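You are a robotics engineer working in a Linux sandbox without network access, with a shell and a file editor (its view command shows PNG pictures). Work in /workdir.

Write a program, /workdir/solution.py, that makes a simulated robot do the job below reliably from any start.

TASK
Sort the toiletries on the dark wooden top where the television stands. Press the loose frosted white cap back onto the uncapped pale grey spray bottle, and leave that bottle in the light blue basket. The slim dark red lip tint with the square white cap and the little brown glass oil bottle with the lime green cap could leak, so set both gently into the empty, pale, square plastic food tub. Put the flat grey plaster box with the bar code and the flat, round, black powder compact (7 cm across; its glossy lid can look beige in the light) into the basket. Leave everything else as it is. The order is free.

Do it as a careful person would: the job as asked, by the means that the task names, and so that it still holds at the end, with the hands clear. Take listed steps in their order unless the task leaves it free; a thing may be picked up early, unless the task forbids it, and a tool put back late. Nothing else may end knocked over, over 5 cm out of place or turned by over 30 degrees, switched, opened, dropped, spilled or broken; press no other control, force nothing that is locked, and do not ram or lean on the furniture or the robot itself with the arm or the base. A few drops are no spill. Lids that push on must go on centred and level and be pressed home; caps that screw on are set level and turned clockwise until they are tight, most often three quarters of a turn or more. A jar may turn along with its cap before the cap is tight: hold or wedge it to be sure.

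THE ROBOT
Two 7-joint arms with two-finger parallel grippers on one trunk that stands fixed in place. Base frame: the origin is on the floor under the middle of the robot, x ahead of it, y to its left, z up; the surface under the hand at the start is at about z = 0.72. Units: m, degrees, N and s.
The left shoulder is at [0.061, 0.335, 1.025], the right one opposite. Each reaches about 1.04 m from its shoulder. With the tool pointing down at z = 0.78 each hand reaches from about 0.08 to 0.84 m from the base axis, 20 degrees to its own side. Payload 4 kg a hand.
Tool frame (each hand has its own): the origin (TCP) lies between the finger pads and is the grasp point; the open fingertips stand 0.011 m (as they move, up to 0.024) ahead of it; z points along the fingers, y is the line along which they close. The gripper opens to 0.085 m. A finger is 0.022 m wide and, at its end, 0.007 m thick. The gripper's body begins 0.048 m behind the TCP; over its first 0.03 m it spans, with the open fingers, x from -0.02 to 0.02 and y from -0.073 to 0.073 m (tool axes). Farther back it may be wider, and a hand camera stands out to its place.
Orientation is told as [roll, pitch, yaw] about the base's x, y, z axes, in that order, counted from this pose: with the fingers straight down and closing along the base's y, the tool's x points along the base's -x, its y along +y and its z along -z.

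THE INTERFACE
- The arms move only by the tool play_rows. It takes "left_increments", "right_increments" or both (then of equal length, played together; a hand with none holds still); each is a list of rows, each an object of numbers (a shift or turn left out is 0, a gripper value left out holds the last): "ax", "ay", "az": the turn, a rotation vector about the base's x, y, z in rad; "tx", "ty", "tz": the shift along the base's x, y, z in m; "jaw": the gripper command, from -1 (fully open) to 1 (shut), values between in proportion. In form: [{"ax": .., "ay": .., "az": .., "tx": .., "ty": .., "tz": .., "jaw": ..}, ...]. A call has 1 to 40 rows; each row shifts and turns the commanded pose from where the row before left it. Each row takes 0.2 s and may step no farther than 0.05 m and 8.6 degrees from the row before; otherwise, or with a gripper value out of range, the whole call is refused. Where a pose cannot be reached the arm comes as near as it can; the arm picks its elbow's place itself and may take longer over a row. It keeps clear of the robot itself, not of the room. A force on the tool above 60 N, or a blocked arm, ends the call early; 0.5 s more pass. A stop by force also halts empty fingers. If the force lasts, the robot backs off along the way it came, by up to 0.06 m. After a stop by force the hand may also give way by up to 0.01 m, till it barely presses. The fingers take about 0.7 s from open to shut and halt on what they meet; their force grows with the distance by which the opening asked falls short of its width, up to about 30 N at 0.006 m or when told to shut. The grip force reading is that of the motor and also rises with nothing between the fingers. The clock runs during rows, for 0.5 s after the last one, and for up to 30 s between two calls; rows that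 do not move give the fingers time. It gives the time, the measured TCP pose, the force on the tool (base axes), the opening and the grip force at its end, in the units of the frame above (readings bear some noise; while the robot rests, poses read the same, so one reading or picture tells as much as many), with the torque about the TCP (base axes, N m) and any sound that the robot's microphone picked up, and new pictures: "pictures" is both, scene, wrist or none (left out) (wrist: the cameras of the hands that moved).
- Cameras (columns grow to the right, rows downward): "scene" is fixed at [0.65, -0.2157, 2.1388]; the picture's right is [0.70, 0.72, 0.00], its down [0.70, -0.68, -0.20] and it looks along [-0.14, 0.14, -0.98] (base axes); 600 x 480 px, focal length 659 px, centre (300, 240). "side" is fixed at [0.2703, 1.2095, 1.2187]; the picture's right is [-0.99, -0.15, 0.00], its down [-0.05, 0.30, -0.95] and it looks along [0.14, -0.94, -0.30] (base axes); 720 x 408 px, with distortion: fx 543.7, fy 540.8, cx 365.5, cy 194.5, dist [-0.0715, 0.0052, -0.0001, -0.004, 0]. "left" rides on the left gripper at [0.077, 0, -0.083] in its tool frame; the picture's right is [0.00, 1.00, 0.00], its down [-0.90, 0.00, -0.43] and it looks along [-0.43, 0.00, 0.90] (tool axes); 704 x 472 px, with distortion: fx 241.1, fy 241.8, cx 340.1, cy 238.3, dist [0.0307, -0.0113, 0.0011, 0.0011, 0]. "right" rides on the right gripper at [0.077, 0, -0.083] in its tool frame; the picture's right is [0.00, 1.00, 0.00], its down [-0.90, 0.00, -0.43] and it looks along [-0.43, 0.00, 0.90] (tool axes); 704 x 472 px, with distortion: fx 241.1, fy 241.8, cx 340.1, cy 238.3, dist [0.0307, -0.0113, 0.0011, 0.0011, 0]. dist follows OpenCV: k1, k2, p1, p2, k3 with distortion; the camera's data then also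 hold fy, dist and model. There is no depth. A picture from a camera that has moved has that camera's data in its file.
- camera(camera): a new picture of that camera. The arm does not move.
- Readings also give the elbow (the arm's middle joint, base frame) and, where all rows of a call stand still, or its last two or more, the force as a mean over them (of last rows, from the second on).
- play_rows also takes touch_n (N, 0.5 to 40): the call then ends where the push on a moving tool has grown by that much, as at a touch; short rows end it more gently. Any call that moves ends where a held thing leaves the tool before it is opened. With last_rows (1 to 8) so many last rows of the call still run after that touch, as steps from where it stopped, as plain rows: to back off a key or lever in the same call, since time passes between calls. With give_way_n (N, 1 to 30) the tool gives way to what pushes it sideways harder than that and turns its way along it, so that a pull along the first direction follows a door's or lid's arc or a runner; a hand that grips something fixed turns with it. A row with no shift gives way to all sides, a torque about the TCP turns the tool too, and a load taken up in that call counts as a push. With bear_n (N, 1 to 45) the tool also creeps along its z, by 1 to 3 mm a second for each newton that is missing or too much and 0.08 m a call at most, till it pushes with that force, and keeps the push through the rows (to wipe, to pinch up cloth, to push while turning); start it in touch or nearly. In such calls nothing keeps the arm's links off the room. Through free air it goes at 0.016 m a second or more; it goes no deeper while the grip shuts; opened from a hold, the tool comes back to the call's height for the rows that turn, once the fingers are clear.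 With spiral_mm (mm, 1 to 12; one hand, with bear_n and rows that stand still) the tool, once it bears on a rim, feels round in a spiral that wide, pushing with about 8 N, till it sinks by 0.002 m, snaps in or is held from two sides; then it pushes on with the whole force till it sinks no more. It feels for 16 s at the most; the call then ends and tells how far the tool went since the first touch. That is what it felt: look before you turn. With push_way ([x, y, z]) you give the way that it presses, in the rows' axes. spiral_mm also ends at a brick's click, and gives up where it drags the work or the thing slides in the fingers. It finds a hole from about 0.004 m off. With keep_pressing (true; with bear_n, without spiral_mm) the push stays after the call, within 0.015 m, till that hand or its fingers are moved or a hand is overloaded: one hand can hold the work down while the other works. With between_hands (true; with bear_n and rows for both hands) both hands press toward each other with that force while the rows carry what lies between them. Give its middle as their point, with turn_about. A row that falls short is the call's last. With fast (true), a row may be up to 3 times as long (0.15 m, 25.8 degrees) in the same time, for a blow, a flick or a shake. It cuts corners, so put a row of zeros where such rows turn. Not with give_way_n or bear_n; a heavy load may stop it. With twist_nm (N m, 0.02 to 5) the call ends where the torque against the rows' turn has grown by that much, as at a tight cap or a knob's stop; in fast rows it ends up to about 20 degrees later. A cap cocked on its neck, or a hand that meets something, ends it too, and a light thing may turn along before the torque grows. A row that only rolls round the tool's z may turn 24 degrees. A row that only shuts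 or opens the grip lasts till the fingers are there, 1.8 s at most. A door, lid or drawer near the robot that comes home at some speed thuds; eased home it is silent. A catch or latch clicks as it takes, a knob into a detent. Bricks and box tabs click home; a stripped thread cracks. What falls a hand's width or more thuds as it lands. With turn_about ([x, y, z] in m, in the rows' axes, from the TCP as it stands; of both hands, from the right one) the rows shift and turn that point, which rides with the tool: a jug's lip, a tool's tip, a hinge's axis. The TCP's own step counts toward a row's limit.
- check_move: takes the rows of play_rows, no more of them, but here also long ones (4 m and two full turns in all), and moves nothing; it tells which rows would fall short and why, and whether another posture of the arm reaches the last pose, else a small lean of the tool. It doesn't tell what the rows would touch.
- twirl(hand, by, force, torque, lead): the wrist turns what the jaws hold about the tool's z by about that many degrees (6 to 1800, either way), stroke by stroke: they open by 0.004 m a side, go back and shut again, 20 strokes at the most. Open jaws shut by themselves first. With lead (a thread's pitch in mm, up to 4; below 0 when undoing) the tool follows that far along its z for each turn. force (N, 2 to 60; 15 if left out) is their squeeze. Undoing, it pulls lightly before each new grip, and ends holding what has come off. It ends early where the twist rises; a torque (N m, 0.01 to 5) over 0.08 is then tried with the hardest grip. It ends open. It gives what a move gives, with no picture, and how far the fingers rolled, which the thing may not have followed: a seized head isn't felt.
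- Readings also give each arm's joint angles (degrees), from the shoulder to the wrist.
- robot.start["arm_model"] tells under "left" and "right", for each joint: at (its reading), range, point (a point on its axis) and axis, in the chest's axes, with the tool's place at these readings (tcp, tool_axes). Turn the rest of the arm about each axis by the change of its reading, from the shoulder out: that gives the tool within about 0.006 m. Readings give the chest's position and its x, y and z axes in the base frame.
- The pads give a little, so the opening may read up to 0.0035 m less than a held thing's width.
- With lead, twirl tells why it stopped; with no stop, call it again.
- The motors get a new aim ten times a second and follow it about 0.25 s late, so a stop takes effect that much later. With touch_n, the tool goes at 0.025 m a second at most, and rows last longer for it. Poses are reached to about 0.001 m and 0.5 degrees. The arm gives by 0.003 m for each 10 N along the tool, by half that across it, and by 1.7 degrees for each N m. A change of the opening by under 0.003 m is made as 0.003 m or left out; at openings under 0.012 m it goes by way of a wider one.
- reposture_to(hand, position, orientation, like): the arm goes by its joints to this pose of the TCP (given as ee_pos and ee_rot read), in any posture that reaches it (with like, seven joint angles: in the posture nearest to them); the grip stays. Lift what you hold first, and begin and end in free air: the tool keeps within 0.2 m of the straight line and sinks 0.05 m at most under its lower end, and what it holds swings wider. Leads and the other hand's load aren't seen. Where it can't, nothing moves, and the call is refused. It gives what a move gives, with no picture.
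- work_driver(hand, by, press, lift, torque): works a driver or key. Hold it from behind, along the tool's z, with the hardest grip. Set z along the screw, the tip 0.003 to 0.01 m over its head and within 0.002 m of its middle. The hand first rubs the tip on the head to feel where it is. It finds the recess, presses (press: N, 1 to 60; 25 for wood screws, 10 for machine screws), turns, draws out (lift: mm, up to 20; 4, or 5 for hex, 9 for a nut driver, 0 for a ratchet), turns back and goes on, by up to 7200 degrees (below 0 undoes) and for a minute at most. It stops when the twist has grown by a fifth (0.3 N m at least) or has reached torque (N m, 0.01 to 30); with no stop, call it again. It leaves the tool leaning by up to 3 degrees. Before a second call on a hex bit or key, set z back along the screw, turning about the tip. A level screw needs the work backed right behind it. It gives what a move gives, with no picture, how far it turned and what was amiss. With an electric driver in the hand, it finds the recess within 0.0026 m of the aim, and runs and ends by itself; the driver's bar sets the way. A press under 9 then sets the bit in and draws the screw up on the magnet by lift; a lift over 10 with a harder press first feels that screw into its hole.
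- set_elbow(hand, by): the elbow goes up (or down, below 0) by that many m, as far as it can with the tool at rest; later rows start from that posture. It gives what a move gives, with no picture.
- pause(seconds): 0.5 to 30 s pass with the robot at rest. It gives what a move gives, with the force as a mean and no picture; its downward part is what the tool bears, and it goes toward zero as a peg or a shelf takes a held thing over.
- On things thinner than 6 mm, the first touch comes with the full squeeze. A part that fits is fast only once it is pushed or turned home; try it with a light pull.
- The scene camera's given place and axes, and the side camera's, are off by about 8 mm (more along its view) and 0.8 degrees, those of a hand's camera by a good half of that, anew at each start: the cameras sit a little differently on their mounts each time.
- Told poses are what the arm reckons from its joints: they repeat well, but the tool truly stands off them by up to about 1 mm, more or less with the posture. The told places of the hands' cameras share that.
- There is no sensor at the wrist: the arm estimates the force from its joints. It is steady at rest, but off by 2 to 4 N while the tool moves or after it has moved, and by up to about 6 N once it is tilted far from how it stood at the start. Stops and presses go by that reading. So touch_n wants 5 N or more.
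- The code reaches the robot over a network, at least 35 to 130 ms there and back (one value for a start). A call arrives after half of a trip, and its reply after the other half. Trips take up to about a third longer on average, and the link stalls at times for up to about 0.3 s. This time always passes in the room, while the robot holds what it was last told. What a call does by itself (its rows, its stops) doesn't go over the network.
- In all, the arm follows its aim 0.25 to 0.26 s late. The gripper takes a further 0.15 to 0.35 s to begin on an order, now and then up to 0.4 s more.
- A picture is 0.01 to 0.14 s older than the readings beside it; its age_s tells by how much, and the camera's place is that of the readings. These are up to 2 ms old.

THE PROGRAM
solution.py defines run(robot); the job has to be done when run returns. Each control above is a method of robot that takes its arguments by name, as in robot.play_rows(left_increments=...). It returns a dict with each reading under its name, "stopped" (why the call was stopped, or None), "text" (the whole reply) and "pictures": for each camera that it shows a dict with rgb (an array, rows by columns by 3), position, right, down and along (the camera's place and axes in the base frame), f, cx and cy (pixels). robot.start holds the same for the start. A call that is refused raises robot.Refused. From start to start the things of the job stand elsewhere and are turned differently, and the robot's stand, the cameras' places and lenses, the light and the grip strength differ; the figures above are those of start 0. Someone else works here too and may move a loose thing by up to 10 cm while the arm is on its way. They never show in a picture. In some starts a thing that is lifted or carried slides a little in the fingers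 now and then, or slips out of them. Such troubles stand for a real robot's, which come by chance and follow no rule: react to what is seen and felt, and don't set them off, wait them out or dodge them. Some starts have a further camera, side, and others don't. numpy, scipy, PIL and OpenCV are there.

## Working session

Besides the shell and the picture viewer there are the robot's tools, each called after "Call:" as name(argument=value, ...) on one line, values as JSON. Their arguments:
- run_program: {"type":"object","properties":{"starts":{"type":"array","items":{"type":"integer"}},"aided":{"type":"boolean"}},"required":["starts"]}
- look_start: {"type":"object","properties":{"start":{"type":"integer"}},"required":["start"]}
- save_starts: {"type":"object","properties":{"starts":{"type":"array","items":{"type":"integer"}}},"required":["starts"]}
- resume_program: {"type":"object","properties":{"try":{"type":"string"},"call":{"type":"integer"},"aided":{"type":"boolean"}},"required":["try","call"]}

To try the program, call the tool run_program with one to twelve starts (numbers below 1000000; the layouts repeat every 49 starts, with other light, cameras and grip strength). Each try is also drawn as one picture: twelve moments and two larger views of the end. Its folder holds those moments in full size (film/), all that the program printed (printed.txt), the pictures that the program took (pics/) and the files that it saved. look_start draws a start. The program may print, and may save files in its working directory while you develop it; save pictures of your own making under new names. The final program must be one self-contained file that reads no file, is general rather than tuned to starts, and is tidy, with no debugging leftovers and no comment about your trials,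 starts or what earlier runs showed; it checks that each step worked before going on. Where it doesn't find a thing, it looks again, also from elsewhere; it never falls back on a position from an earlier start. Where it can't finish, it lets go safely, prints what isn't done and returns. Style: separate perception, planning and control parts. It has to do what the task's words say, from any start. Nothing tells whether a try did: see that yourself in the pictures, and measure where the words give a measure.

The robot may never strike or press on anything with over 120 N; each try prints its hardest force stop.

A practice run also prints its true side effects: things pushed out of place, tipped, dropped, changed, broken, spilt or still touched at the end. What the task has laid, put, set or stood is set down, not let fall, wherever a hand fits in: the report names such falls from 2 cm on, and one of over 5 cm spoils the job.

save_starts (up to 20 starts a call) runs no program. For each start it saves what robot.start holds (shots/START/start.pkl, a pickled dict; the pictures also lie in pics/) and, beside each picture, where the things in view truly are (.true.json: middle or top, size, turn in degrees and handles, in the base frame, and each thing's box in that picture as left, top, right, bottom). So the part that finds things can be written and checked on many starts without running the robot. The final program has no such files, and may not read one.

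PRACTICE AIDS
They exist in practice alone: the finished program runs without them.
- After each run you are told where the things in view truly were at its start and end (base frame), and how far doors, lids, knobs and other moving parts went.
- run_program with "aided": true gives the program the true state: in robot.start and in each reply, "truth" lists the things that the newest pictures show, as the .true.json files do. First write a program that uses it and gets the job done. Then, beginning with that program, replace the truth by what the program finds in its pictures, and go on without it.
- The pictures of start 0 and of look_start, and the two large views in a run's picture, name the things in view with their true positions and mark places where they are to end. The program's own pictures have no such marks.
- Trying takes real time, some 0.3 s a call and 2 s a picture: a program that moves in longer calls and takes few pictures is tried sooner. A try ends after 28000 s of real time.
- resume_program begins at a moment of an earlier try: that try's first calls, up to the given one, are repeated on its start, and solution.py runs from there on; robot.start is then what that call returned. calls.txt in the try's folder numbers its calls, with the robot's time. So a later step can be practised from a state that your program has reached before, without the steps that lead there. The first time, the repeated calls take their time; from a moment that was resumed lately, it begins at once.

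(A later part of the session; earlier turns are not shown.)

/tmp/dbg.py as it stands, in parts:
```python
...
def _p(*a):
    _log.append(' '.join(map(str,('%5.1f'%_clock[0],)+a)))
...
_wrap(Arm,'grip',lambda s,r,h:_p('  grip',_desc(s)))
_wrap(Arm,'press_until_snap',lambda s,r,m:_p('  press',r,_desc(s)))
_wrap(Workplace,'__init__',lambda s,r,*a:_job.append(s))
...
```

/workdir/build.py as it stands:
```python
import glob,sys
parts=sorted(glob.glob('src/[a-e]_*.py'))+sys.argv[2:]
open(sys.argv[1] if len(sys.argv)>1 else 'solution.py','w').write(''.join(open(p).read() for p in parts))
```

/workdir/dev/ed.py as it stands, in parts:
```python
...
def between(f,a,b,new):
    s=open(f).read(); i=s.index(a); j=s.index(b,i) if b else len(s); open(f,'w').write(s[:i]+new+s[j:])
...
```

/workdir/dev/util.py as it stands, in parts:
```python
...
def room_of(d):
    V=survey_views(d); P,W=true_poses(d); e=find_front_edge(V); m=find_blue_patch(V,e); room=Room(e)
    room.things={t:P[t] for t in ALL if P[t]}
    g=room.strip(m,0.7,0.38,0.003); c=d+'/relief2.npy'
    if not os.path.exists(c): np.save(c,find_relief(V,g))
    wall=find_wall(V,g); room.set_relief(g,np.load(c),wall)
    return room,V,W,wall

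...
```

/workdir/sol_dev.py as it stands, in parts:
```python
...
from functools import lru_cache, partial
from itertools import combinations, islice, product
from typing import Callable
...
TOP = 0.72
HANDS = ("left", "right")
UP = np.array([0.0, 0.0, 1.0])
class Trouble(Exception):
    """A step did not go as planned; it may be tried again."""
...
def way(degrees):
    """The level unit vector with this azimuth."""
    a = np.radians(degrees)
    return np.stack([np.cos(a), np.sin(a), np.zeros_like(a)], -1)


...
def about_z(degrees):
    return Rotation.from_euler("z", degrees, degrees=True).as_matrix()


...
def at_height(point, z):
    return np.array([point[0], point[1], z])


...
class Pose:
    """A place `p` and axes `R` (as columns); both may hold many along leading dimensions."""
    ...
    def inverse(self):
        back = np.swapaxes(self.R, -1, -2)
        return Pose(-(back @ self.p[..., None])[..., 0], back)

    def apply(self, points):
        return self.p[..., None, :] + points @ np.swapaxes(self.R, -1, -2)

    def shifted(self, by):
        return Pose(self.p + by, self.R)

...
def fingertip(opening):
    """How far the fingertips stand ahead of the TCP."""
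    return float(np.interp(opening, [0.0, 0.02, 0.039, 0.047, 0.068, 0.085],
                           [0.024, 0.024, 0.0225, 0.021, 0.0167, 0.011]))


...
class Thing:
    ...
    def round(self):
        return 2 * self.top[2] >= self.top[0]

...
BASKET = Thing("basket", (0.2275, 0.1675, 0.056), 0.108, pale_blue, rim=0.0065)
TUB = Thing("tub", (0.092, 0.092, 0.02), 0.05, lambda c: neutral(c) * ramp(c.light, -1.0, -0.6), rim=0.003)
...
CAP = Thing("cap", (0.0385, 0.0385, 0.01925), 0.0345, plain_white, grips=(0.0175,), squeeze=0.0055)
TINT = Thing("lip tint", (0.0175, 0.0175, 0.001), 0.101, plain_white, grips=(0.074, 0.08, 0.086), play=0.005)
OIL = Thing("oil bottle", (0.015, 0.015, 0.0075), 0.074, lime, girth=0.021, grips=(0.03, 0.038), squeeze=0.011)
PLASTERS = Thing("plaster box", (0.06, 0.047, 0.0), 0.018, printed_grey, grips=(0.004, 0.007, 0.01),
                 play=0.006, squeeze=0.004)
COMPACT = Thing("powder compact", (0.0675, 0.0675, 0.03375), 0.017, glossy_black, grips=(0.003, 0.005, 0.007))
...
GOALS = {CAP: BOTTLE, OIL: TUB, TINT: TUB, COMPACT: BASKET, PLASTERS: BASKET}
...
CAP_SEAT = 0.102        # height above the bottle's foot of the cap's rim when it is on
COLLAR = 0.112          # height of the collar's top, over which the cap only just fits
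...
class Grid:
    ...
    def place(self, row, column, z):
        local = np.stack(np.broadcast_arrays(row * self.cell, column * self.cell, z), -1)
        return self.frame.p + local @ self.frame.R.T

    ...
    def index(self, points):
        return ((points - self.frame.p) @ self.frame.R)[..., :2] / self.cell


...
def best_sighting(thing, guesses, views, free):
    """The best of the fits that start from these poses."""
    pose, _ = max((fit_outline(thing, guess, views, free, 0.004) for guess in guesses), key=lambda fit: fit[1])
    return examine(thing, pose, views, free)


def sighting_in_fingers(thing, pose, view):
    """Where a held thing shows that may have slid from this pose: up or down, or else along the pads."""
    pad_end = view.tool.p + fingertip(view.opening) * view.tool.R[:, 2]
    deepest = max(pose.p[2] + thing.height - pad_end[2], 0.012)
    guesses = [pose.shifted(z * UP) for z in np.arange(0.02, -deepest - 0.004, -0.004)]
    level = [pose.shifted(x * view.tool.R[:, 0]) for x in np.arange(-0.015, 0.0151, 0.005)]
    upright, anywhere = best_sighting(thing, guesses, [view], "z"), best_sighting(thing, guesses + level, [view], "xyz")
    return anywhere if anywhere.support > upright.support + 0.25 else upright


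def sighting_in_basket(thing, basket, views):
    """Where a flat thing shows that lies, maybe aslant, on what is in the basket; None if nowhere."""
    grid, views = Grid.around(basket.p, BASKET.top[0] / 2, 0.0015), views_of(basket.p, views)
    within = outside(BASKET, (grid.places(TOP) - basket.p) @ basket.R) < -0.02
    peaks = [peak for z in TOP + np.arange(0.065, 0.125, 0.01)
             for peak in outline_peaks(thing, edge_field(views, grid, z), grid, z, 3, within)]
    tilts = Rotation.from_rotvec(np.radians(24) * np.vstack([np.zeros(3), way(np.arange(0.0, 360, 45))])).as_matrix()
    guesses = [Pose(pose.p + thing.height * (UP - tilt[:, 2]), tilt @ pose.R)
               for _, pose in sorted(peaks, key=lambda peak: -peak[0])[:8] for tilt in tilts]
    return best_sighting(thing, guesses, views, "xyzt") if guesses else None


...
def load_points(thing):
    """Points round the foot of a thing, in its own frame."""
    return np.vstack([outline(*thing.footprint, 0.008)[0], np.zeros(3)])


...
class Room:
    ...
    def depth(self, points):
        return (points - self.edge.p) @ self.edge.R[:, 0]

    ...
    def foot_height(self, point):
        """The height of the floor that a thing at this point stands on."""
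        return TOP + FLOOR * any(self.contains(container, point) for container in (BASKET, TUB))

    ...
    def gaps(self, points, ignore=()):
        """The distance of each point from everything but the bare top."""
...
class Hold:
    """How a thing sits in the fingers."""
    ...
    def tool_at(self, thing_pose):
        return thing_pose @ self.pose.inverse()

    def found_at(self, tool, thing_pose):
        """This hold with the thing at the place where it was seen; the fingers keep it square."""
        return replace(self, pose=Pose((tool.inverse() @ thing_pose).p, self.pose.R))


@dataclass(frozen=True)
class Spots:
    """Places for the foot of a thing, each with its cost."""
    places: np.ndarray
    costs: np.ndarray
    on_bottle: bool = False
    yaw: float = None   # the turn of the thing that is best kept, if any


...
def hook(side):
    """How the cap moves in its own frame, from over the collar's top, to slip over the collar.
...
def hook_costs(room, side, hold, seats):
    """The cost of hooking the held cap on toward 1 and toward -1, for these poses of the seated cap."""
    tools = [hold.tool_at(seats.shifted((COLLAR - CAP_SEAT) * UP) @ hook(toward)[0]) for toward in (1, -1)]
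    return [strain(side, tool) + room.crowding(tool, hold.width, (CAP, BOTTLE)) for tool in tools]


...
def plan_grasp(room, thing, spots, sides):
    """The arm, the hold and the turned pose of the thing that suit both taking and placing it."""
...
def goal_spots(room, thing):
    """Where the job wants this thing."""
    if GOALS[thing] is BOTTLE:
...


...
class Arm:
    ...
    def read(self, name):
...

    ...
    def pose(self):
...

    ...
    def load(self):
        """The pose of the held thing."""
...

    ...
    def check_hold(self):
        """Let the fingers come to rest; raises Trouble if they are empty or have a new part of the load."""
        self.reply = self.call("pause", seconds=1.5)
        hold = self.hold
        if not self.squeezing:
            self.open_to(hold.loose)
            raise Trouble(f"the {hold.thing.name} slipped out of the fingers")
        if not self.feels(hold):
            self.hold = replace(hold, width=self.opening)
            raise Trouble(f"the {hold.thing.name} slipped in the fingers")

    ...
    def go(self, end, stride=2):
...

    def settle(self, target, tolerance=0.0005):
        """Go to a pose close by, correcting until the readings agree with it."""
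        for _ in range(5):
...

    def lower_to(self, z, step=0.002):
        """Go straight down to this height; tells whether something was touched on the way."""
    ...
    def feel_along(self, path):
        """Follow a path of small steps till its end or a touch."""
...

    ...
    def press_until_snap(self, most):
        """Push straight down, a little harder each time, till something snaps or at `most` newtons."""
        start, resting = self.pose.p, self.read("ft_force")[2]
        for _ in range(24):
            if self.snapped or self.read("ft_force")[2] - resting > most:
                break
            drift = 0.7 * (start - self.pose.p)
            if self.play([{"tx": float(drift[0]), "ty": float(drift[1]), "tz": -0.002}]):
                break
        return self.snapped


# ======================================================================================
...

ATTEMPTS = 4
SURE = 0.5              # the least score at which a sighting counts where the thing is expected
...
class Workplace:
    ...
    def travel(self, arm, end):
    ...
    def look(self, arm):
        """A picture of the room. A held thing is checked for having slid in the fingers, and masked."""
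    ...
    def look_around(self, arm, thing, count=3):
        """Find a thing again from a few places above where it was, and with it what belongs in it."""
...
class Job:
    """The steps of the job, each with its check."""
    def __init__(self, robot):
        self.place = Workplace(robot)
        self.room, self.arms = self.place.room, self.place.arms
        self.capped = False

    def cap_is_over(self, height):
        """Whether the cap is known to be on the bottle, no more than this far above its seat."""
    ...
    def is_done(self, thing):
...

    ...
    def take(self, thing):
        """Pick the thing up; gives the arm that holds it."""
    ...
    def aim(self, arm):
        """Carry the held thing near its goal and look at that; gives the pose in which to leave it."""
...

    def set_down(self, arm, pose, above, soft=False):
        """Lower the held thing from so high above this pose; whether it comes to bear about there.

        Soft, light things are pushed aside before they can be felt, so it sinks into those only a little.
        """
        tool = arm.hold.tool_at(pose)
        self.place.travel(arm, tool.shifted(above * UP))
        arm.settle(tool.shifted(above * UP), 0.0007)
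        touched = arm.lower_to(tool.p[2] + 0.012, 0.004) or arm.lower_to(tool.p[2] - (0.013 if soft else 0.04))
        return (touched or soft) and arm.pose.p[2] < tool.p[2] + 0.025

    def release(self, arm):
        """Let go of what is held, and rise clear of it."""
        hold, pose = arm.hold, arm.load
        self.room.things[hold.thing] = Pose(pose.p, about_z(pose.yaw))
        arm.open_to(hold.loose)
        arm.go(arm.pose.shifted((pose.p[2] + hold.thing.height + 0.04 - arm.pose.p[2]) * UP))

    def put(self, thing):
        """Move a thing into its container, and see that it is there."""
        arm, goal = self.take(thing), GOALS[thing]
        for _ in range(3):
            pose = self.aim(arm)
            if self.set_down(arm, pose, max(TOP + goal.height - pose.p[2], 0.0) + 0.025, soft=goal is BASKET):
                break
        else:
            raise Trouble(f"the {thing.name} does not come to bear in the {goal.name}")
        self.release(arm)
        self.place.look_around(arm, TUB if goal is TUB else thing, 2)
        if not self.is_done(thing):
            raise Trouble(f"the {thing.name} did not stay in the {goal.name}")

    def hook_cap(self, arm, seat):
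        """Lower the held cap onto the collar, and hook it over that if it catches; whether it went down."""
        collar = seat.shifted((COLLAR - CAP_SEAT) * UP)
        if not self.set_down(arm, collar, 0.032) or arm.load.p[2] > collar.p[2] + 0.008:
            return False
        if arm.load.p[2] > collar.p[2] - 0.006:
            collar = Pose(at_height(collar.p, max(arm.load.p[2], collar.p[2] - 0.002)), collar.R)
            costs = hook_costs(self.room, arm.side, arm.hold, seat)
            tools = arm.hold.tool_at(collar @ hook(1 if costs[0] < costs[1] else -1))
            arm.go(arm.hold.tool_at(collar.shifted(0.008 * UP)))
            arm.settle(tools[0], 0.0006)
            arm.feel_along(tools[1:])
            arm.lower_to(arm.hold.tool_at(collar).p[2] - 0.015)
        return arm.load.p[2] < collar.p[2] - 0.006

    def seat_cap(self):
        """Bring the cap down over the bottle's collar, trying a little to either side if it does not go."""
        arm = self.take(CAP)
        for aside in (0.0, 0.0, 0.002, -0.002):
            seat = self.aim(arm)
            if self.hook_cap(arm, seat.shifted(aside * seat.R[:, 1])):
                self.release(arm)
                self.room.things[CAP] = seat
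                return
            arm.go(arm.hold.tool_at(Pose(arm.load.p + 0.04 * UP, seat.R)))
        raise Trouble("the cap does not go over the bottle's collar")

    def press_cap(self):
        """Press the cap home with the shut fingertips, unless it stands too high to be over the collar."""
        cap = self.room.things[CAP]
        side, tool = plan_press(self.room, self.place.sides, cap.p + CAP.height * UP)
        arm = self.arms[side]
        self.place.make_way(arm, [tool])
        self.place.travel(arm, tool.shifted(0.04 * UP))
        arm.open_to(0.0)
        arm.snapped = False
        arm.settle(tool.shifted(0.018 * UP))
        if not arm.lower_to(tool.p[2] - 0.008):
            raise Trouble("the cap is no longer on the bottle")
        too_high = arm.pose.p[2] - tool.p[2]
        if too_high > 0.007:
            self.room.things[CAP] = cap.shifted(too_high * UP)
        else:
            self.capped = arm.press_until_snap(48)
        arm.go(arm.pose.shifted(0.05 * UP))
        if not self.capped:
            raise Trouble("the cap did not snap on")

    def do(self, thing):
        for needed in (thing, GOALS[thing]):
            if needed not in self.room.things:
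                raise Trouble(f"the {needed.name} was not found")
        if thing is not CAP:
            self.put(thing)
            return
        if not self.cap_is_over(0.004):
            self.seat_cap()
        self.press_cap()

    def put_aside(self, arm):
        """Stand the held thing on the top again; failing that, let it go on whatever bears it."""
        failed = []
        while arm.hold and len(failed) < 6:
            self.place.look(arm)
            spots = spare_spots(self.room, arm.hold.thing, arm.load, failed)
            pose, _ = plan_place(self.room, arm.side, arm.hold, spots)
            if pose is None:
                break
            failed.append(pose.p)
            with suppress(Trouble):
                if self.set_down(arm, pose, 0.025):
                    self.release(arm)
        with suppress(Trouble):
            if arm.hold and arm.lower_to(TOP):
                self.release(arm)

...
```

View /workdir/pics/m.png

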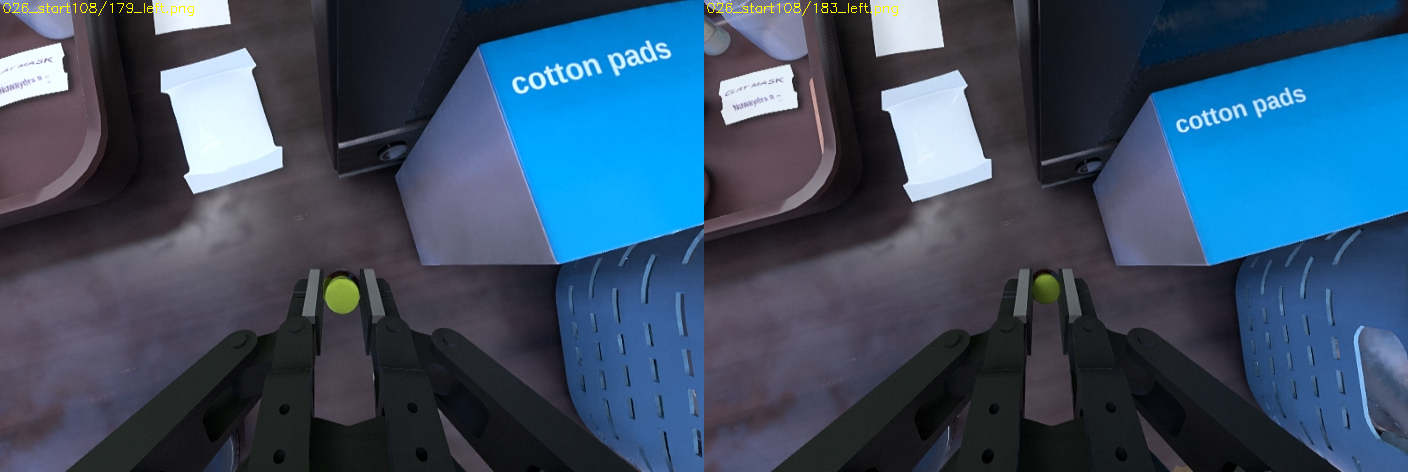

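```bash
cd /workdir; cat > /tmp/e1.py <<'EOF'
from dev.ed import *
sub(C,'''        return replace(self, pose=Pose((tool.inverse() @ thing_pose).p, self.pose.R))
''','''        return replace(self, pose=Pose((tool.inverse() @ thing_pose).p, self.pose.R))

    @property
    def overlap(self):
        """How far the thing can slide down before it leaves the pads."""
        return self.thing.height - self.pose.inverse().apply(fingertip(self.width) * UP[None])[0, 2]

    def at_its_end(self, width):
        """This hold with the thing, now this wide between the pads, as far down as it can hang."""
        return Hold(self.thing, width, self.pose.shifted(-self.overlap * self.pose.R[:, 2]))
''')
sub(D,'''replace(hold, width=self.opening)''','''hold.at_its_end(self.opening)''')
sub(B,'''def sighting_in_fingers(thing, pose, view):
    """Where a held thing shows that may have slid from this pose: up or down, or else along the pads."""
    pad_end = view.tool.p + fingertip(view.opening) * view.tool.R[:, 2]
    deepest = max(pose.p[2] + thing.height - pad_end[2], 0.012)
    guesses = [pose.shifted(z * UP) for z in np.arange(0.02, -deepest - 0.004, -0.004)]
''','''def sighting_in_fingers(thing, pose, view):
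    """Where a held thing shows that may have slid from this pose: up or down, or else along the pads."""
    guesses = [pose.shifted(z * UP) for z in np.arange(-0.028, 0.0201, 0.004)]
''')
sub(J,'''            self.place.look(arm)
            spots = spare_spots''','''            spots = spare_spots''')
sub(J,'''                if self.set_down(arm, pose, 0.025):
                    self.release(arm)
''','''                if self.set_down(arm, pose, 0.02, deepest=0.05):
                    arm.hold = arm.hold.found_at(arm.pose, pose)
                    self.release(arm)
''')
between(J,'    def set_down(self','    def release(self','''    def set_down(self, arm, pose, above, deepest=0.04):
        """Lower the held thing from so high above this pose to that far below it, or till it bears.

        Tells whether it came to bear, and whether it got about as low as the pose.
        """
        tool = arm.hold.tool_at(pose)
        self.place.travel(arm, tool.shifted(above * UP))
        arm.settle(tool.shifted(above * UP), 0.0007)
        touched = arm.lower_to(tool.p[2] + 0.012, 0.004) or arm.lower_to(tool.p[2] - deepest)
        return touched, arm.pose.p[2] < tool.p[2] + 0.025

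''')
sub(J,'''                if self.set_down(arm, pose, 0.02, deepest=0.05):''','''                if all(self.set_down(arm, pose, 0.03, 0.05)):''')
sub(J,'''            if self.set_down(arm, pose, max(TOP + goal.height - pose.p[2], 0.0) + 0.025, soft=goal is BASKET):
                break
''','''            above = max(TOP + goal.height - pose.p[2], 0.0) + 0.025
            bears, low = self.set_down(arm, pose, above, SOFT if goal is BASKET else 0.04)
            if low and (bears or goal is BASKET):
                break
''')
EOF
echo
```

```text
(no output)
```

```bash
cd /workdir; python - <<'EOF'
s=open('/tmp/e1.py').read()
s=s[:s.index("sub(J,'''                if self.set_down(arm, pose, 0.025):")]
s+='''sub(J,"""                if self.set_down(arm, pose, 0.025):
                    self.release(arm)
""","""                if self.set_down(arm, pose, 0.025):
                    arm.hold = arm.hold.found_at(arm.pose, pose)
                    self.release(arm)
""")
'''
exec(s)
EOF
python build.py sol_dev.py
cat > dev/tmp.py <<'EOF'
from dev.util import *
rng=np.random.default_rng(int(sys.argv[2]))
for d in sys.argv[1].split(','):
    room,V,W,wall=room_of('runs/'+d); P=dict(room.things); bad=[]; n=0; costs=[]
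    for thing in (COMPACT,)*14+(PLASTERS,)*4+(OIL,)*3+(CAP,)*3:
        room.things=dict(P)
        for _ in range(500):
            p=Pose(P[thing].p+rng.uniform(0.04,0.1)*way(rng.uniform(0,360)),about_z(rng.uniform(0,360)))
            foot=p.shifted(0.01*UP).apply(load_points(thing)); g=room.gaps(foot,(thing,)).min()
            if g>0.005 and room.depth(foot).min()>0.005 and room.foot_height(p.p)==TOP: break
        else: continue
        room.things[thing]=p; n+=1
        try: plan_grasp(room,thing,goal_spots(room,thing),HANDS)
        except Trouble: bad.append((thing.name[:6],np.round((W.inverse()@p).p[:2],3).tolist(),round(1e3*g)))
    print(d,n,bad,flush=True)
EOF
(python -m dev.tmp 024_start100,024_start102,026_start110 1 &  python -m dev.tmp 024_start104,026_start133,026_start107 2; wait)
```

```text
024_start100 24 []
024_start104 24 [('oil bo', [0.58, 0.036], 5)]
024_start102 24 []
026_start133 24 []
026_start107 24 [('oil bo', [0.604, 0.084], 5), ('cap', [0.546, -0.216], 6)]
026_start110 24 []
```

```bash
cd /workdir; cat > /tmp/e1.py <<'EOF'
from dev.ed import *
sub(J,'''        self.capped = False

''','''
    @property
    def capped(self):
        return any(arm.snapped for arm in self.arms.values())

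''')
sub(J,'''        return arm.load.p[2] < collar.p[2] - 0.006

''','''        return arm.snapped or arm.load.p[2] < collar.p[2] - 0.006

''')
sub(J,'''        arm.snapped = False
''','')
sub(J,'''            self.capped = arm.press_until_snap(48)
''','''            arm.press_until_snap(48)
''')
sub(J,'''            self.seat_cap()
        self.press_cap()
''','''            self.seat_cap()
        if not self.capped:
            self.press_cap()
''')
sub(D,'''                break
        return self.snapped
''','''                break
''')
sub('dev/debug.py',"_p('  press',r,","_p('  press',s.snapped,")
EOF
python /tmp/e1.py
cat > dev/exp_cap.py <<'EOF'

GOALS_ALL=dict(GOALS)
for _t in (OIL,TINT,COMPACT,PLASTERS): GOALS.pop(_t)
_n=[0]; _hook=Job.hook_cap
def _hook2(s,arm,seat):
    _n[0]+=1; mode=int(s.room.things[TUB].p[0]*1e4)%3
    _p('MODE',mode)
    if mode==0 and _n[0]<=4:
        s.set_down(arm,seat.shifted((COLLAR-CAP_SEAT)*UP+0.003*seat.R[:,0]),0.032); return False
    if mode>0 and _n[0]==1:
        s.set_down(arm,seat.shifted((COLLAR-CAP_SEAT)*UP+0.002*mode*seat.R[:,0]),0.032); return True
    return _hook(s,arm,seat)
Job.hook_cap=_hook2
EOF
cat dev/debug.py dev/exp_cap.py > /tmp/dbg.py; python build.py solution.py /tmp/dbg.py; python build.py sol_dev.py; python -c "import solution"
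```

```text
(no output)
```

Call:
run_program(starts=[0,100,102,110], aided=true)

```text
start 0: the program ran to its end; ended at 296 s after 277 calls; force stops 0; side effects: none; picture: runs/027_start0/film.png
truly, at the start (base frame, m): face mist bottle middle [0.48, -0.199, 0.779], turned 30.0 degrees; lip tint middle [0.433, -0.029, 0.757], turned -65.0 degrees; food box middle [0.574, 0.371, 0.745], turned 168.0 degrees; hair oil bottle middle [0.56, 0.12, 0.755], turned -90.0 degrees; powder compact middle [0.475, 0.087, 0.725], turned -103.0 degrees; plastic basket middle [0.46, -0.117, 0.774], turned -103.0 degrees; plaster box middle [0.422, -0.412, 0.729], turned -40.0 degrees; face mist bottle button middle [0.48, -0.199, 0.848], slid to -0.0 (shut 0.0, open 0.005); television middle [0.676, -0.265, 0.925], turned -90.0 degrees; body scrub tube middle [0.438, -0.18, 0.782], turned -171.0 degrees; day cream tube middle [0.406, -0.153, 0.78], turned 161.0 degrees; baby shoe middle [0.482, -0.12, 0.774]; face wash tube middle [0.412, -0.12, 0.782], turned 140.0 degrees; face mist bottle cap middle [0.52, -0.29, 0.738], turned -90.0 degrees; baby shoe middle [0.491, -0.062, 0.774]; lip tint cap middle [0.433, -0.029, 0.803], turned -65.0 degrees
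truly, at the end (base frame, m): face mist bottle middle [0.481, -0.199, 0.779], turned 30.0 degrees; lip tint middle [0.433, -0.029, 0.757], turned -65.0 degrees; food box middle [0.574, 0.371, 0.745], turned 168.0 degrees; hair oil bottle middle [0.56, 0.12, 0.755], turned -90.0 degrees; powder compact middle [0.475, 0.087, 0.725], turned -103.0 degrees; plastic basket middle [0.46, -0.117, 0.774], turned -103.0 degrees; plaster box middle [0.422, -0.412, 0.729], turned -40.0 degrees; face mist bottle button middle [0.481, -0.199, 0.848], slid to -0.0 (shut 0.0, open 0.005); face mist bottle cap middle [0.481, -0.199, 0.843], turned -79.0 degrees; day cream tube middle [0.406, -0.153, 0.78], turned 161.0 degrees; face wash tube middle [0.412, -0.12, 0.782], turned 140.0 degrees; body scrub tube middle [0.438, -0.18, 0.782], turned -171.0 degrees; lip tint cap middle [0.433, -0.029, 0.803], turned -65.0 degrees; baby shoe middle [0.482, -0.12, 0.774]; baby shoe middle [0.491, -0.062, 0.774]; body scrub tube cap middle [0.438, -0.18, 0.732], turned -171.0 degrees
truly, parts that move: face mist bottle button slides from 0 (shut) to 5 (open) mm: -0 at the start, -0 to -0 on the way, -0 at the end; pill box lid turns from 0 (shut) to 105 (open) degrees: -0 at the start, -0 to -0 on the way, -0 at the end; powder compact lid turns from 0 (shut) to 110 (open) degrees: -0 at the start, -0 to -0 on the way, -0 at the end; television power button slides from 0 (shut) to 2 (open) mm: -0 at the start, -0 to -0 on the way, -0 at the end; floss box lid turns from 0 (shut) to 105 (open) degrees: -0 at the start, -0 to -0 on the way, -0 at the end; earbud case lid turns from 0 (shut) to 105 (open) degrees: -0 at the start, -0 to -0 on the way, -0 at the end
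The bottle is capped and all four things are in their containers.
t=296 hooks T ["145.0 !! Trouble the cap does not go over the bottle's collar"]

start 100: the program ran to its end; ended at 118 s after 113 calls; force stops 0; side effects: none; picture: runs/027_start100/film.png
truly, at the start (base frame, m): face mist bottle middle [0.553, -0.056, 0.779], turned -15.0 degrees; lip tint middle [0.639, 0.098, 0.757], turned -110.0 degrees; food box middle [0.889, 0.192, 0.745], turned -172.0 degrees; hair oil bottle middle [0.834, 0.113, 0.755], turned -135.0 degrees; powder compact middle [0.878, 0.358, 0.725], turned -109.0 degrees; plastic basket middle [0.596, 0.016, 0.774], turned -148.0 degrees; plaster box middle [0.361, -0.165, 0.729], turned -85.0 degrees; face mist bottle button middle [0.553, -0.056, 0.848], slid to -0.0 (shut 0.0, open 0.005); television middle [0.645, -0.241, 0.925], turned -135.0 degrees; body scrub tube middle [0.536, -0.012, 0.782], turned 144.0 degrees; day cream tube middle [0.533, 0.029, 0.78], turned 116.0 degrees; face mist bottle cap middle [0.516, -0.148, 0.738], turned -135.0 degrees; face wash tube middle [0.56, 0.048, 0.782], turned 95.0 degrees; pill box lid middle [0.407, -0.16, 0.732], turned to -0.0 degrees (shut 0.0, open 105.0); baby shoe middle [0.61, -0.001, 0.774]; paper slip middle [0.453, -0.122, 0.72], its own corners [[0.463, -0.072, 0.72], [0.405, -0.138, 0.72], [0.443, -0.171, 0.72], [0.5, -0.105, 0.72]], 100% lying open
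truly, at the end (base frame, m): face mist bottle middle [0.553, -0.056, 0.779], turned -15.0 degrees; lip tint middle [0.639, 0.098, 0.757], turned -110.0 degrees; food box middle [0.889, 0.192, 0.745], turned -172.0 degrees; hair oil bottle middle [0.834, 0.113, 0.755], turned -135.0 degrees; powder compact middle [0.878, 0.358, 0.725], turned -109.0 degrees; plastic basket middle [0.596, 0.016, 0.774], turned -148.0 degrees; plaster box middle [0.361, -0.165, 0.729], turned -85.0 degrees; face mist bottle button middle [0.553, -0.056, 0.848], slid to -0.0 (shut 0.0, open 0.005); face mist bottle cap middle [0.553, -0.056, 0.843], turned -112.0 degrees; pill box lid middle [0.407, -0.16, 0.732], turned to -0.0 degrees (shut 0.0, open 105.0); pill box middle [0.407, -0.161, 0.724], turned -157.0 degrees; paper slip middle [0.453, -0.122, 0.72], its own corners [[0.463, -0.072, 0.72], [0.405, -0.138, 0.72], [0.443, -0.171, 0.72], [0.5, -0.105, 0.72]], 100% lying open; body scrub tube middle [0.536, -0.012, 0.782], turned 144.0 degrees; day cream tube middle [0.533, 0.029, 0.78], turned 116.0 degrees; television middle [0.645, -0.241, 0.925], turned -135.0 degrees; battery pack middle [0.401, -0.248, 0.728], turned -131.0 degrees
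truly, parts that move: face mist bottle button slides from 0 (shut) to 5 (open) mm: -0 at the start, -0 to -0 on the way, -0 at the end; pill box lid turns from 0 (shut) to 105 (open) degrees: -0 at the start, -0 to -0 on the way, -0 at the end; earbud case lid turns from 0 (shut) to 105 (open) degrees: -0 at the start, -0 to -0 on the way, -0 at the end; television power button slides from 0 (shut) to 2 (open) mm: -0 at the start, -0 to -0 on the way, -0 at the end; powder compact lid turns from 0 (shut) to 110 (open) degrees: -0 at the start, -0 to -0 on the way, -0 at the end; floss box lid turns from 0 (shut) to 105 (open) degrees: -0 at the start, -0 to -0 on the way, -0 at the end
The bottle is capped and all four things are in their containers.
t=118 hooks  []

start 102: the program ran to its end; ended at 337 s after 341 calls; force stops 0; side effects: face mist tipped; picture: runs/027_start102/film.png
truly, at the start (base frame, m): face mist bottle middle [0.517, -0.092, 0.779], turned -15.0 degrees; lip tint middle [0.604, 0.062, 0.757], turned -110.0 degrees; food box middle [0.838, 0.211, 0.745], turned 81.0 degrees; hair oil bottle middle [0.799, 0.078, 0.755], turned -135.0 degrees; powder compact middle [0.689, 0.142, 0.725], turned 139.0 degrees; plastic basket middle [0.561, -0.019, 0.774], turned -148.0 degrees; plaster box middle [0.326, -0.201, 0.729], turned -85.0 degrees; face mist bottle button middle [0.517, -0.092, 0.848], slid to -0.0 (shut 0.0, open 0.005); television middle [0.609, -0.277, 0.925], turned -135.0 degrees; body scrub tube middle [0.5, -0.048, 0.782], turned 144.0 degrees; day cream tube middle [0.497, -0.006, 0.78], turned 116.0 degrees; face mist bottle cap middle [0.481, -0.184, 0.738], turned -135.0 degrees; face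 wash tube middle [0.525, 0.012, 0.782], turned 95.0 degrees; baby shoe middle [0.574, -0.036, 0.774]; pill box lid middle [0.371, -0.196, 0.732], turned to -0.0 degrees (shut 0.0, open 105.0); paper slip middle [0.417, -0.157, 0.72], its own corners [[0.427, -0.107, 0.72], [0.369, -0.174, 0.72], [0.407, -0.207, 0.72], [0.465, -0.14, 0.72]], 100% lying open
truly, at the end (base frame, m): face mist bottle middle [0.528, -0.066, 0.775], turned -29.0 degrees; food box middle [0.838, 0.211, 0.745], turned 81.0 degrees; hair oil bottle middle [0.799, 0.078, 0.755], turned -135.0 degrees; powder compact middle [0.689, 0.142, 0.725], turned 139.0 degrees; plastic basket middle [0.561, -0.019, 0.774], turned -148.0 degrees; plaster box middle [0.326, -0.201, 0.729], turned -85.0 degrees; body scrub tube middle [0.496, -0.033, 0.784], turned 169.0 degrees; face mist bottle button middle [0.554, -0.028, 0.827], slid to -0.0 (shut 0.0, open 0.005); day cream tube middle [0.499, -0.002, 0.781], turned 120.0 degrees; pill box lid middle [0.371, -0.196, 0.732], turned to -0.0 degrees (shut 0.0, open 105.0); pill box middle [0.372, -0.196, 0.724], turned -157.0 degrees; paper slip middle [0.417, -0.157, 0.721], its own corners [[0.427, -0.107, 0.72], [0.369, -0.174, 0.72], [0.407, -0.207, 0.72], [0.465, -0.14, 0.72]], 100% lying open; television middle [0.609, -0.277, 0.925], turned -135.0 degrees; face wash tube middle [0.525, 0.012, 0.782], turned 95.0 degrees; face mist bottle cap middle [0.464, -0.201, 0.739], turned -166.0 degrees; body scrub tube cap middle [0.503, -0.043, 0.736], turned 169.0 degrees
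truly, parts that move: face mist bottle button slides from 0 (shut) to 5 (open) mm: -0 at the start, -0 to -0 on the way, -0 at the end; pill box lid turns from 0 (shut) to 105 (open) degrees: -0 at the start, -0 to -0 on the way, -0 at the end; powder compact lid turns from 0 (shut) to 110 (open) degrees: -0 at the start, -0 to -0 on the way, -0 at the end; television power button slides from 0 (shut) to 2 (open) mm: -0 at the start, -0 to -0 on the way, -0 at the end; floss box lid turns from 0 (shut) to 105 (open) degrees: -0 at the start, -0 to -0 on the way, -0 at the end; earbud case lid turns from 0 (shut) to 105 (open) degrees: -0 at the start, -0 to -0 on the way, -0 at the end
Not done: cap onto the spray bottle (the cap was not found)
t=337 hooks  ['131.5 !! Trouble the spray bottle is not where it should be', '198.0 !! Trouble the cap was not found', '237.9 !! OutOfReach the right arm cannot follow the path', '263.5 !! Trouble the cap was not found', '317.7 !! Trouble the cap was not found']

start 110: the program ran to its end; ended at 267 s after 285 calls; force stops 0; side effects: none; picture: runs/027_start110/film.png
truly, at the start (base frame, m): face mist bottle middle [0.481, 0.351, 0.779], turned 30.0 degrees; lip tint middle [0.433, 0.521, 0.757], turned -65.0 degrees; food box middle [0.515, 0.922, 0.745], turned -64.0 degrees; hair oil bottle middle [0.56, 0.67, 0.755], turned -90.0 degrees; powder compact middle [0.448, 0.676, 0.725], turned -113.0 degrees; plastic basket middle [0.461, 0.433, 0.774], turned -103.0 degrees; plaster box middle [0.423, 0.138, 0.729], turned -40.0 degrees; face mist bottle button middle [0.481, 0.351, 0.848], slid to -0.0 (shut 0.0, open 0.005); lip tint cap middle [0.433, 0.521, 0.803], turned -65.0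 degrees; pill box lid middle [0.451, 0.174, 0.732], turned to -0.0 degrees (shut 0.0, open 105.0); battery pack middle [0.508, 0.108, 0.728], turned -86.0 degrees; pill box middle [0.451, 0.174, 0.724], turned -112.0 degrees; face wash tube middle [0.413, 0.43, 0.782], turned 140.0 degrees; day cream tube middle [0.406, 0.397, 0.78], turned 161.0 degrees; coat button middle [0.55, 0.029, 0.722], turned -90.0 degrees; body scrub tube middle [0.438, 0.37, 0.782], turned -171.0 degrees
truly, at the end (base frame, m): face mist bottle middle [0.482, 0.351, 0.779], turned 30.0 degrees; food box middle [0.515, 0.922, 0.745], turned -64.0 degrees; hair oil bottle middle [0.56, 0.67, 0.755], turned -90.0 degrees; powder compact middle [0.448, 0.676, 0.725], turned -113.0 degrees; plastic basket middle [0.461, 0.433, 0.774], turned -103.0 degrees; plaster box middle [0.423, 0.138, 0.729], turned -40.0 degrees; lip tint cap middle [0.433, 0.521, 0.803], turned -65.0 degrees; face wash tube middle [0.413, 0.43, 0.782], turned 140.0 degrees; face mist bottle button middle [0.482, 0.351, 0.848], slid to -0.0 (shut 0.0, open 0.005); face mist bottle cap middle [0.482, 0.351, 0.843], turned -90.0 degrees; day cream tube middle [0.406, 0.397, 0.78], turned 161.0 degrees; baby shoe middle [0.491, 0.488, 0.774]; baby shoe middle [0.482, 0.43, 0.774]; body scrub tube middle [0.438, 0.37, 0.782], turned -171.0 degrees; soap box middle [0.484, 0.487, 0.74], turned -13.0 degrees; face wash tube cap middle [0.413, 0.43, 0.732], turned 140.0 degrees
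truly, parts that move: face mist bottle button slides from 0 (shut) to 5 (open) mm: -0 at the start, -0 to -0 on the way, -0 at the end; pill box lid turns from 0 (shut) to 105 (open) degrees: -0 at the start, -0 to -0 on the way, -0 at the end; earbud case lid turns from 0 (shut) to 105 (open) degrees: -0 at the start, -0 to -0 on the way, -0 at the end; floss box lid turns from 0 (shut) to 105 (open) degrees: -0 at the start, -0 to -0 on the way, -0 at the end; powder compact lid turns from 0 (shut) to 110 (open) degrees: -0 at the start, -0 to -0 on the way, -0 at the end; television power button slides from 0 (shut) to 2 (open) mm: -0 at the start, -0 to -0 on the way, -0 at the end
The bottle is capped and all four things are in their containers.
t=267 hooks FT ["127.1 !! Trouble the cap does not go over the bottle's collar"]
```

```bash
cd /workdir; for d in runs/027*; do echo $d; grep -v "basket\|tub\|oil\|tint\|plaster\|compact" $d/log.txt | sed -n '/MODE/,$p' | cut -c1-120 | sed 's/ q\[.*//' | head -40; done
```

```text
runs/027_start0
108.2 MODE 0
113.3   lower 0.8870 False r [0.4821, -0.2004, 0.8864] h-60 l0
115.8   lower 0.8350 True r [0.4828, -0.2004, 0.8747] h-60 l0
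118.3   in hand#23 err [0.5, 0.8, -0.6] tilt 0 seen 0.68 [-0.0, 0.0, 0.6]
118.3 confirm#23 spray bottle True 0.93 1.00 err [1.2, 0.3, -0.0] tilt None
118.3 MODE 0
124.6   lower 0.8870 False r [0.4825, -0.2004, 0.8869] h-60 l0
127.1   lower 0.8350 True r [0.4829, -0.2003, 0.8749] h-60 l0
129.8   in hand#24 err [0.1, 0.6, -0.8] tilt 0 seen 0.68 [-0.0, 0.0, 0.6]
129.8 confirm#24 spray bottle True 0.94 1.00 err [1.7, -0.0, -0.0] tilt None
129.8 MODE 0
134.3   lower 0.8870 True r [0.4857, -0.2001, 0.8937] h-59 l0
137.0   in hand#25 err [-0.1, 1.0, -0.6] tilt 0 seen 0.63 [0.0, -0.0, 0.6]
137.0 confirm#25 spray bottle True 0.90 1.00 err [1.3, 0.2, -0.0] tilt None
137.0 MODE 0
141.4   lower 0.8870 False r [0.4806, -0.202, 0.8869] h-60 l0
144.0   lower 0.8350 True r [0.4815, -0.2015, 0.8746] h-60 l0
145.0 !! Trouble the cap does not go over the bottle's collar
154.3   lower 0.7720 False r [0.5257, -0.2795, 0.7716] h-60 l0
156.8   lower 0.7200 True r [0.5259, -0.2791, 0.7598] h-60 l0
228.4 confirm#42 spray bottle True 0.71 1.00 err [1.2, -0.1, -0.0] tilt None
228.4 locate spray bottle err [1.2, -0.1, -0.0] tilt None None
228.4 confirm#42 cap True 0.95 1.00 err [1.5, -0.3, -0.7] tilt 0
228.4 locate cap err [1.5, -0.3, -0.7] tilt 0 None
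240.5 confirm#43 cap True 1.00 1.00 err [1.3, 0.5, -0.7] tilt 0
244.0   lower 0.7860 False r [0.5257, -0.2802, 0.7866] h-70 l0
244.0 confirm#44 cap True 1.00 1.00 err [1.4, 0.5, -0.7] tilt 0
247.0   lower 0.7600 False r [0.5263, -0.2785, 0.7602] h-70 l0
247.0 confirm#45 cap True 0.98 1.00 err [1.5, 0.4, -0.7] tilt 0
249.0   grip r [0.5265, -0.2787, 0.761] h-70 l0
249.0 confirm#46 cap True 1.00 1.00 err [0.7, 1.0, -0.7] tilt 1
255.9   in hand#47 err [1.1, 1.5, -1.1] tilt 0 seen 0.72 [-0.0, -0.0, 0.3]
255.9 confirm#47 spray bottle True 0.92 1.00 err [1.7, 0.4, -0.0] tilt None
255.9 MODE 1
260.3   lower 0.8880 False r [0.4816, -0.1982, 0.8872] h-60 l0
262.7   lower 0.8360 True r [0.4822, -0.198, 0.8758] h-60 l0
273.6   hooked None r [0.482, -0.1987, 0.8718] h-60 l0
275.3   lower 0.8608 True r [0.4822, -0.1983, 0.8671] h-60 l0
275.3 HOOK True
288.8   lower 0.8755 True r [0.4817, -0.1984, 0.8872] h10 l0
runs/027_start100
 84.1 MODE 1
 90.9   lower 0.8870 False l [0.5512, -0.06, 0.8865] h-99 l0
 93.4   lower 0.8350 True l [0.5511, -0.0605, 0.8747] h-99 l0
111.7   lower 0.8755 True r [0.5524, -0.0576, 0.8862] h0 l0
114.8    X#109 play_rows heard: snap
114.8   press True r [0.5528, -0.0576, 0.8846] h0 l0
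runs/027_start102
 82.1 MODE 0
 86.2   lower 0.8866 False r [0.5188, -0.0894, 0.8864] h60 l0
 88.7   lower 0.8346 True r [0.5187, -0.0895, 0.8744] h60 l0
 91.3   in hand#22 err [1.5, 1.3, -1.1] tilt 3 seen 0.69 [-0.0, 0.0, 0.6]
 91.3 confirm#22 spray bottle True 0.96 1.00 err [0.6, 1.0, -0.0] tilt None
 91.3 MODE 0
 95.4   lower 0.8866 False r [0.5188, -0.0896, 0.8872] h60 l0
 98.2   lower 0.8346 True r [0.5195, -0.0883, 0.8729] h60 l0
100.8   in hand#23 err [2.3, 3.5, -0.9] tilt 11 seen 0.80 [4.5, 8.5, 11.2]
100.8 confirm#23 spray bottle True 0.93 1.00 err [-0.3, 0.5, -0.0] tilt None
100.8 MODE 0
106.7   lower 0.8754 False r [0.5117, -0.0961, 0.8735] h60 l0
112.5   lower 0.8234 False r [0.5116, -0.096, 0.824] h60 l0
126.7   in hand#24 err [-0.6, 2.8, -15.8] tilt 122 seen 0.40 [-0.0, 0.0, -28.4]
126.7 confirm#24 spray bottle False 0.28 0.00 err [-35.7, -64.4, 21.0] tilt None
128.6   in hand#25 err [-0.6, 3.1, -15.6] tilt 122 seen 0.36 [-0.0, 0.0, 3.0]
130.2   in hand#26 err [0.4, 2.5, -15.8] tilt 122 seen 0.28 [-0.0, 0.0, -28.3]
131.5   in hand#27 err [-0.8, 3.3, -15.8] tilt 122 seen 0.35 [0.0, -0.0, 3.1]
131.5 confirm#27 spray bottle False 0.20 0.00 err [-36.0, -62.9, 21.0] tilt None
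131.5 locate spray bottle False ['0.36', '0.25']
131.5 !! Trouble the spray bottle is not where it should be
138.7   lower 0.7604 False r [0.4577, -0.1706, 0.7604] h-89 l0
141.4   lower 0.7084 True r [0.4578, -0.1704, 0.7436] h-89 l0
198.0 locate spray bottle False ['0.00']
198.0 confirm#46 cap False 0.11 0.00 err [-4.8, 19.0, -1.7] tilt 88
198.0 locate cap False ['0.37']
198.0 !! Trouble the cap was not found
237.9    CHECK right hand would fall short: row 6, 7, 8, 9, 10, 11, 12, 13, 14, 15, 16, 17, 18, 19, 20 (row 6: the arm w
237.9 !! OutOfReach the right arm cannot follow the path
263.5 locate spray bottle False []
263.5 locate cap False ['0.42', '0.16']
263.5 !! Trouble the cap was not found
277.5    X#285 set_elbow right hand out of reach, approached as far as the arm can: row 1
317.7 locate spray bottle False ['0.12', '0.08']
317.7 locate cap False ['0.41', '0.13', '0.09']
317.7 !! Trouble the cap was not found
336.9 UNWOUND [33.7, 9.2, -7.4, 100.4, 1.5, 70.5, -1.6]
runs/027_start110
 90.2 MODE 0
 94.2   lower 0.8870 False l [0.4829, 0.3475, 0.8873] h-60 l0
 96.7   lower 0.8350 True l [0.4831, 0.3476, 0.8748] h-60 l0
 99.3   in hand#22 err [-0.0, -0.9, -1.5] tilt 0 seen 0.73 [-0.0, -0.0, 0.6]
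 99.3 confirm#22 spray bottle True 0.95 1.00 err [-0.0, -1.0, -0.0] tilt None
 99.3 MODE 0
103.2   lower 0.8870 False l [0.4826, 0.3477, 0.8867] h-60 l0
105.7   lower 0.8350 True l [0.4823, 0.3485, 0.8748] h-60 l0
108.3   in hand#23 err [0.2, -1.2, -1.1] tilt 0 seen 0.64 [0.0, -0.0, 0.4]
108.3 confirm#23 spray bottle True 0.97 1.00 err [-0.2, -1.0, -0.0] tilt None
108.3 MODE 0
114.0   lower 0.8870 False l [0.4839, 0.3482, 0.887] h-60 l0
116.4   lower 0.8350 True l [0.4844, 0.3483, 0.8747] h-60 l0
118.8   in hand#24 err [0.3, -0.8, -0.4] tilt 0 seen 0.68 [0.0, -0.0, 0.4]
118.8 confirm#24 spray bottle True 0.94 1.00 err [-0.4, -0.8, -0.0] tilt None
118.8 MODE 0
123.5   lower 0.8870 False l [0.4802, 0.3469, 0.8866] h-59 l0
125.9   lower 0.8350 True l [0.4806, 0.3475, 0.8748] h-59 l0
127.1 !! Trouble the cap does not go over the bottle's collar
133.2   lower 0.7720 False l [0.5255, 0.2697, 0.7713] h-60 l0
135.6   lower 0.7200 True l [0.5254, 0.2697, 0.7594] h-60 l0
180.1 confirm#40 spray bottle True 0.78 1.00 err [-0.4, -0.2, -0.0] tilt None
180.1 locate spray bottle err [-0.4, -0.2, -0.0] tilt None None
180.1 confirm#40 cap True 0.96 1.00 err [0.2, -0.2, -0.7] tilt 0
180.1 locate cap err [0.2, -0.2, -0.7] tilt 0 None
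192.2 confirm#41 cap True 1.00 1.00 err [0.3, -0.6, -0.7] tilt 0
196.4   lower 0.7860 False l [0.5246, 0.2697, 0.7857] h-60 l0
196.4 confirm#42 cap True 1.00 1.00 err [0.2, -0.8, -0.7] tilt 0
198.4   lower 0.7600 False l [0.5252, 0.269, 0.7602] h-60 l0
198.4 confirm#43 cap True 1.00 1.00 err [0.6, -0.7, -0.7] tilt 0
200.2   grip l [0.5242, 0.2699, 0.7608] h-60 l0
200.2 confirm#44 cap True 1.00 1.00 err [0.0, 0.2, -0.7] tilt 0
206.1   in hand#45 err [0.6, -0.1, -0.7] tilt 0 seen 0.48 [-0.0, 0.0, -0.1]
206.1 confirm#45 spray bottle True 0.93 1.00 err [-0.2, -0.9, -0.0] tilt None
206.1 MODE 0
214.0   lower 0.8878 False l [0.4812, 0.3495, 0.8879] h-60 l0
216.9   lower 0.8358 True l [0.4809, 0.3501, 0.8725] h-60 l0
224.3   hooked stopped in row 16 (left hand): the force on the tool changed by as much as was asked; the commanded pose 
225.4   lower 0.8588 True l [0.4798, 0.3515, 0.8724] h-60 l0
225.4 HOOK False
```

```bash
cd /workdir; cat > /tmp/e1.py <<'EOF'
from dev.ed import *
between(B,'def sighting_in_fingers','def sighting_in_basket','''def sighting_in_fingers(thing, pose, view):
    """Where a held thing shows that may have slid up or down from this pose."""
    return best_sighting(thing, [pose.shifted(z * UP) for z in np.arange(-0.028, 0.0201, 0.004)], [view], "z")


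''')
between(J,'    def set_down(self','    def release(self','''    def set_down(self, arm, pose, above, below):
        """Lower the held thing from so high above this pose to so far below; whether it came to bear."""
        tool = arm.hold.tool_at(pose)
        self.place.travel(arm, tool.shifted(above * UP))
        arm.settle(tool.shifted(above * UP), 0.0007)
        return arm.lower_to(tool.p[2] + 0.012, 0.004) or arm.lower_to(tool.p[2] - below)

''')
between(J,'    def put(self','    def press_cap(self','''    def put(self, thing):
        """Move a thing into its container, and see that it is there.

        What lies in the basket gives way before it can be felt, so the thing is only nestled into that.
        """
        arm, goal = self.take(thing), GOALS[thing]
        soft = goal is BASKET
        for _ in range(3):
            pose = self.aim(arm)
            above = max(TOP + goal.height - pose.p[2], 0.0) + 0.025
            bears = self.set_down(arm, pose, above, 0.013 if soft else 0.04)
            if (bears or soft) and arm.load.p[2] < pose.p[2] + 0.025:
                break
        else:
            raise Trouble(f"the {thing.name} does not come to bear in the {goal.name}")
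        self.release(arm)
        self.place.look_around(arm, thing if soft else goal, 2)
        if not self.is_done(thing):
            raise Trouble(f"the {thing.name} did not stay in the {goal.name}")

    def hook_cap(self, arm, seat):
        """Lower the held cap onto the collar, and hook it over that if it catches; whether it went down."""
        collar = seat.shifted((COLLAR - CAP_SEAT) * UP)
        if not self.set_down(arm, collar, 0.032, 0.018) or arm.load.p[2] > collar.p[2] + 0.008:
            return False
        if arm.load.p[2] > collar.p[2] - 0.006 and not arm.snapped:
            collar = Pose(at_height(collar.p, max(arm.load.p[2], collar.p[2] - 0.002)), collar.R)
            costs = hook_costs(self.room, arm.side, arm.hold, seat)
            tools = arm.hold.tool_at(collar @ hook(1 if costs[0] < costs[1] else -1))
            arm.go(arm.hold.tool_at(collar.shifted(0.008 * UP)))
            arm.settle(tools[0], 0.0006)
            arm.feel_along(tools[1:])
            arm.lower_to(arm.hold.tool_at(collar).p[2] - 0.015)
        return arm.snapped or arm.load.p[2] < collar.p[2] - 0.006

    def seat_cap(self):
        """Bring the cap down over the bottle's collar. A miss may cock it in the fingers: it is taken anew."""
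        arm = self.take(CAP)
        seat = self.aim(arm)
        if not self.hook_cap(arm, seat.shifted(next(self.asides) * seat.R[:, 1])):
            arm.go(arm.hold.tool_at(Pose(arm.load.p + 0.04 * UP, seat.R)))
            raise Trouble("the cap does not go over the bottle's collar")
        self.release(arm)
        self.room.things[CAP] = seat

''')
sub(J,'''        self.room, self.arms = self.place.room, self.place.arms
''','''        self.room, self.arms = self.place.room, self.place.arms
        self.asides = cycle([0.0, 0.0, 0.0015, -0.0015])    # how far beside the bottle's axis the cap is tried
''')
sub(A,'combinations, islice','combinations, cycle, islice')
sub(J,'''                if self.set_down(arm, pose, 0.025):''','''                if self.set_down(arm, pose, 0.025, 0.04) and arm.load.p[2] < pose.p[2] + 0.02:''')
sub(J,'ATTEMPTS = 4','ATTEMPTS = 6')
EOF
python /tmp/e1.py
cat > dev/exp_cap.py <<'EOF'

GOALS_ALL=dict(GOALS)
for _t in (OIL,TINT,COMPACT,PLASTERS): GOALS.pop(_t)
_n=[0]; _hook=Job.hook_cap
def _hook2(s,arm,seat):
    _n[0]+=1; a=(int(s.room.things[TUB].p[0]*1e3)*37+_n[0]*130)%360; r=[0.005,0.0035,0.0025,0,0,0][_n[0]-1]
    _p('MODE',a,r)
    return _hook(s,arm,seat.shifted(r*seat.R@way(float(a))))
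Job.hook_cap=_hook2
EOF
cat dev/debug.py dev/exp_cap.py > /tmp/dbg.py; python build.py solution.py /tmp/dbg.py; python build.py sol_dev.py; python -c "import solution"
```

```text
(no output)
```

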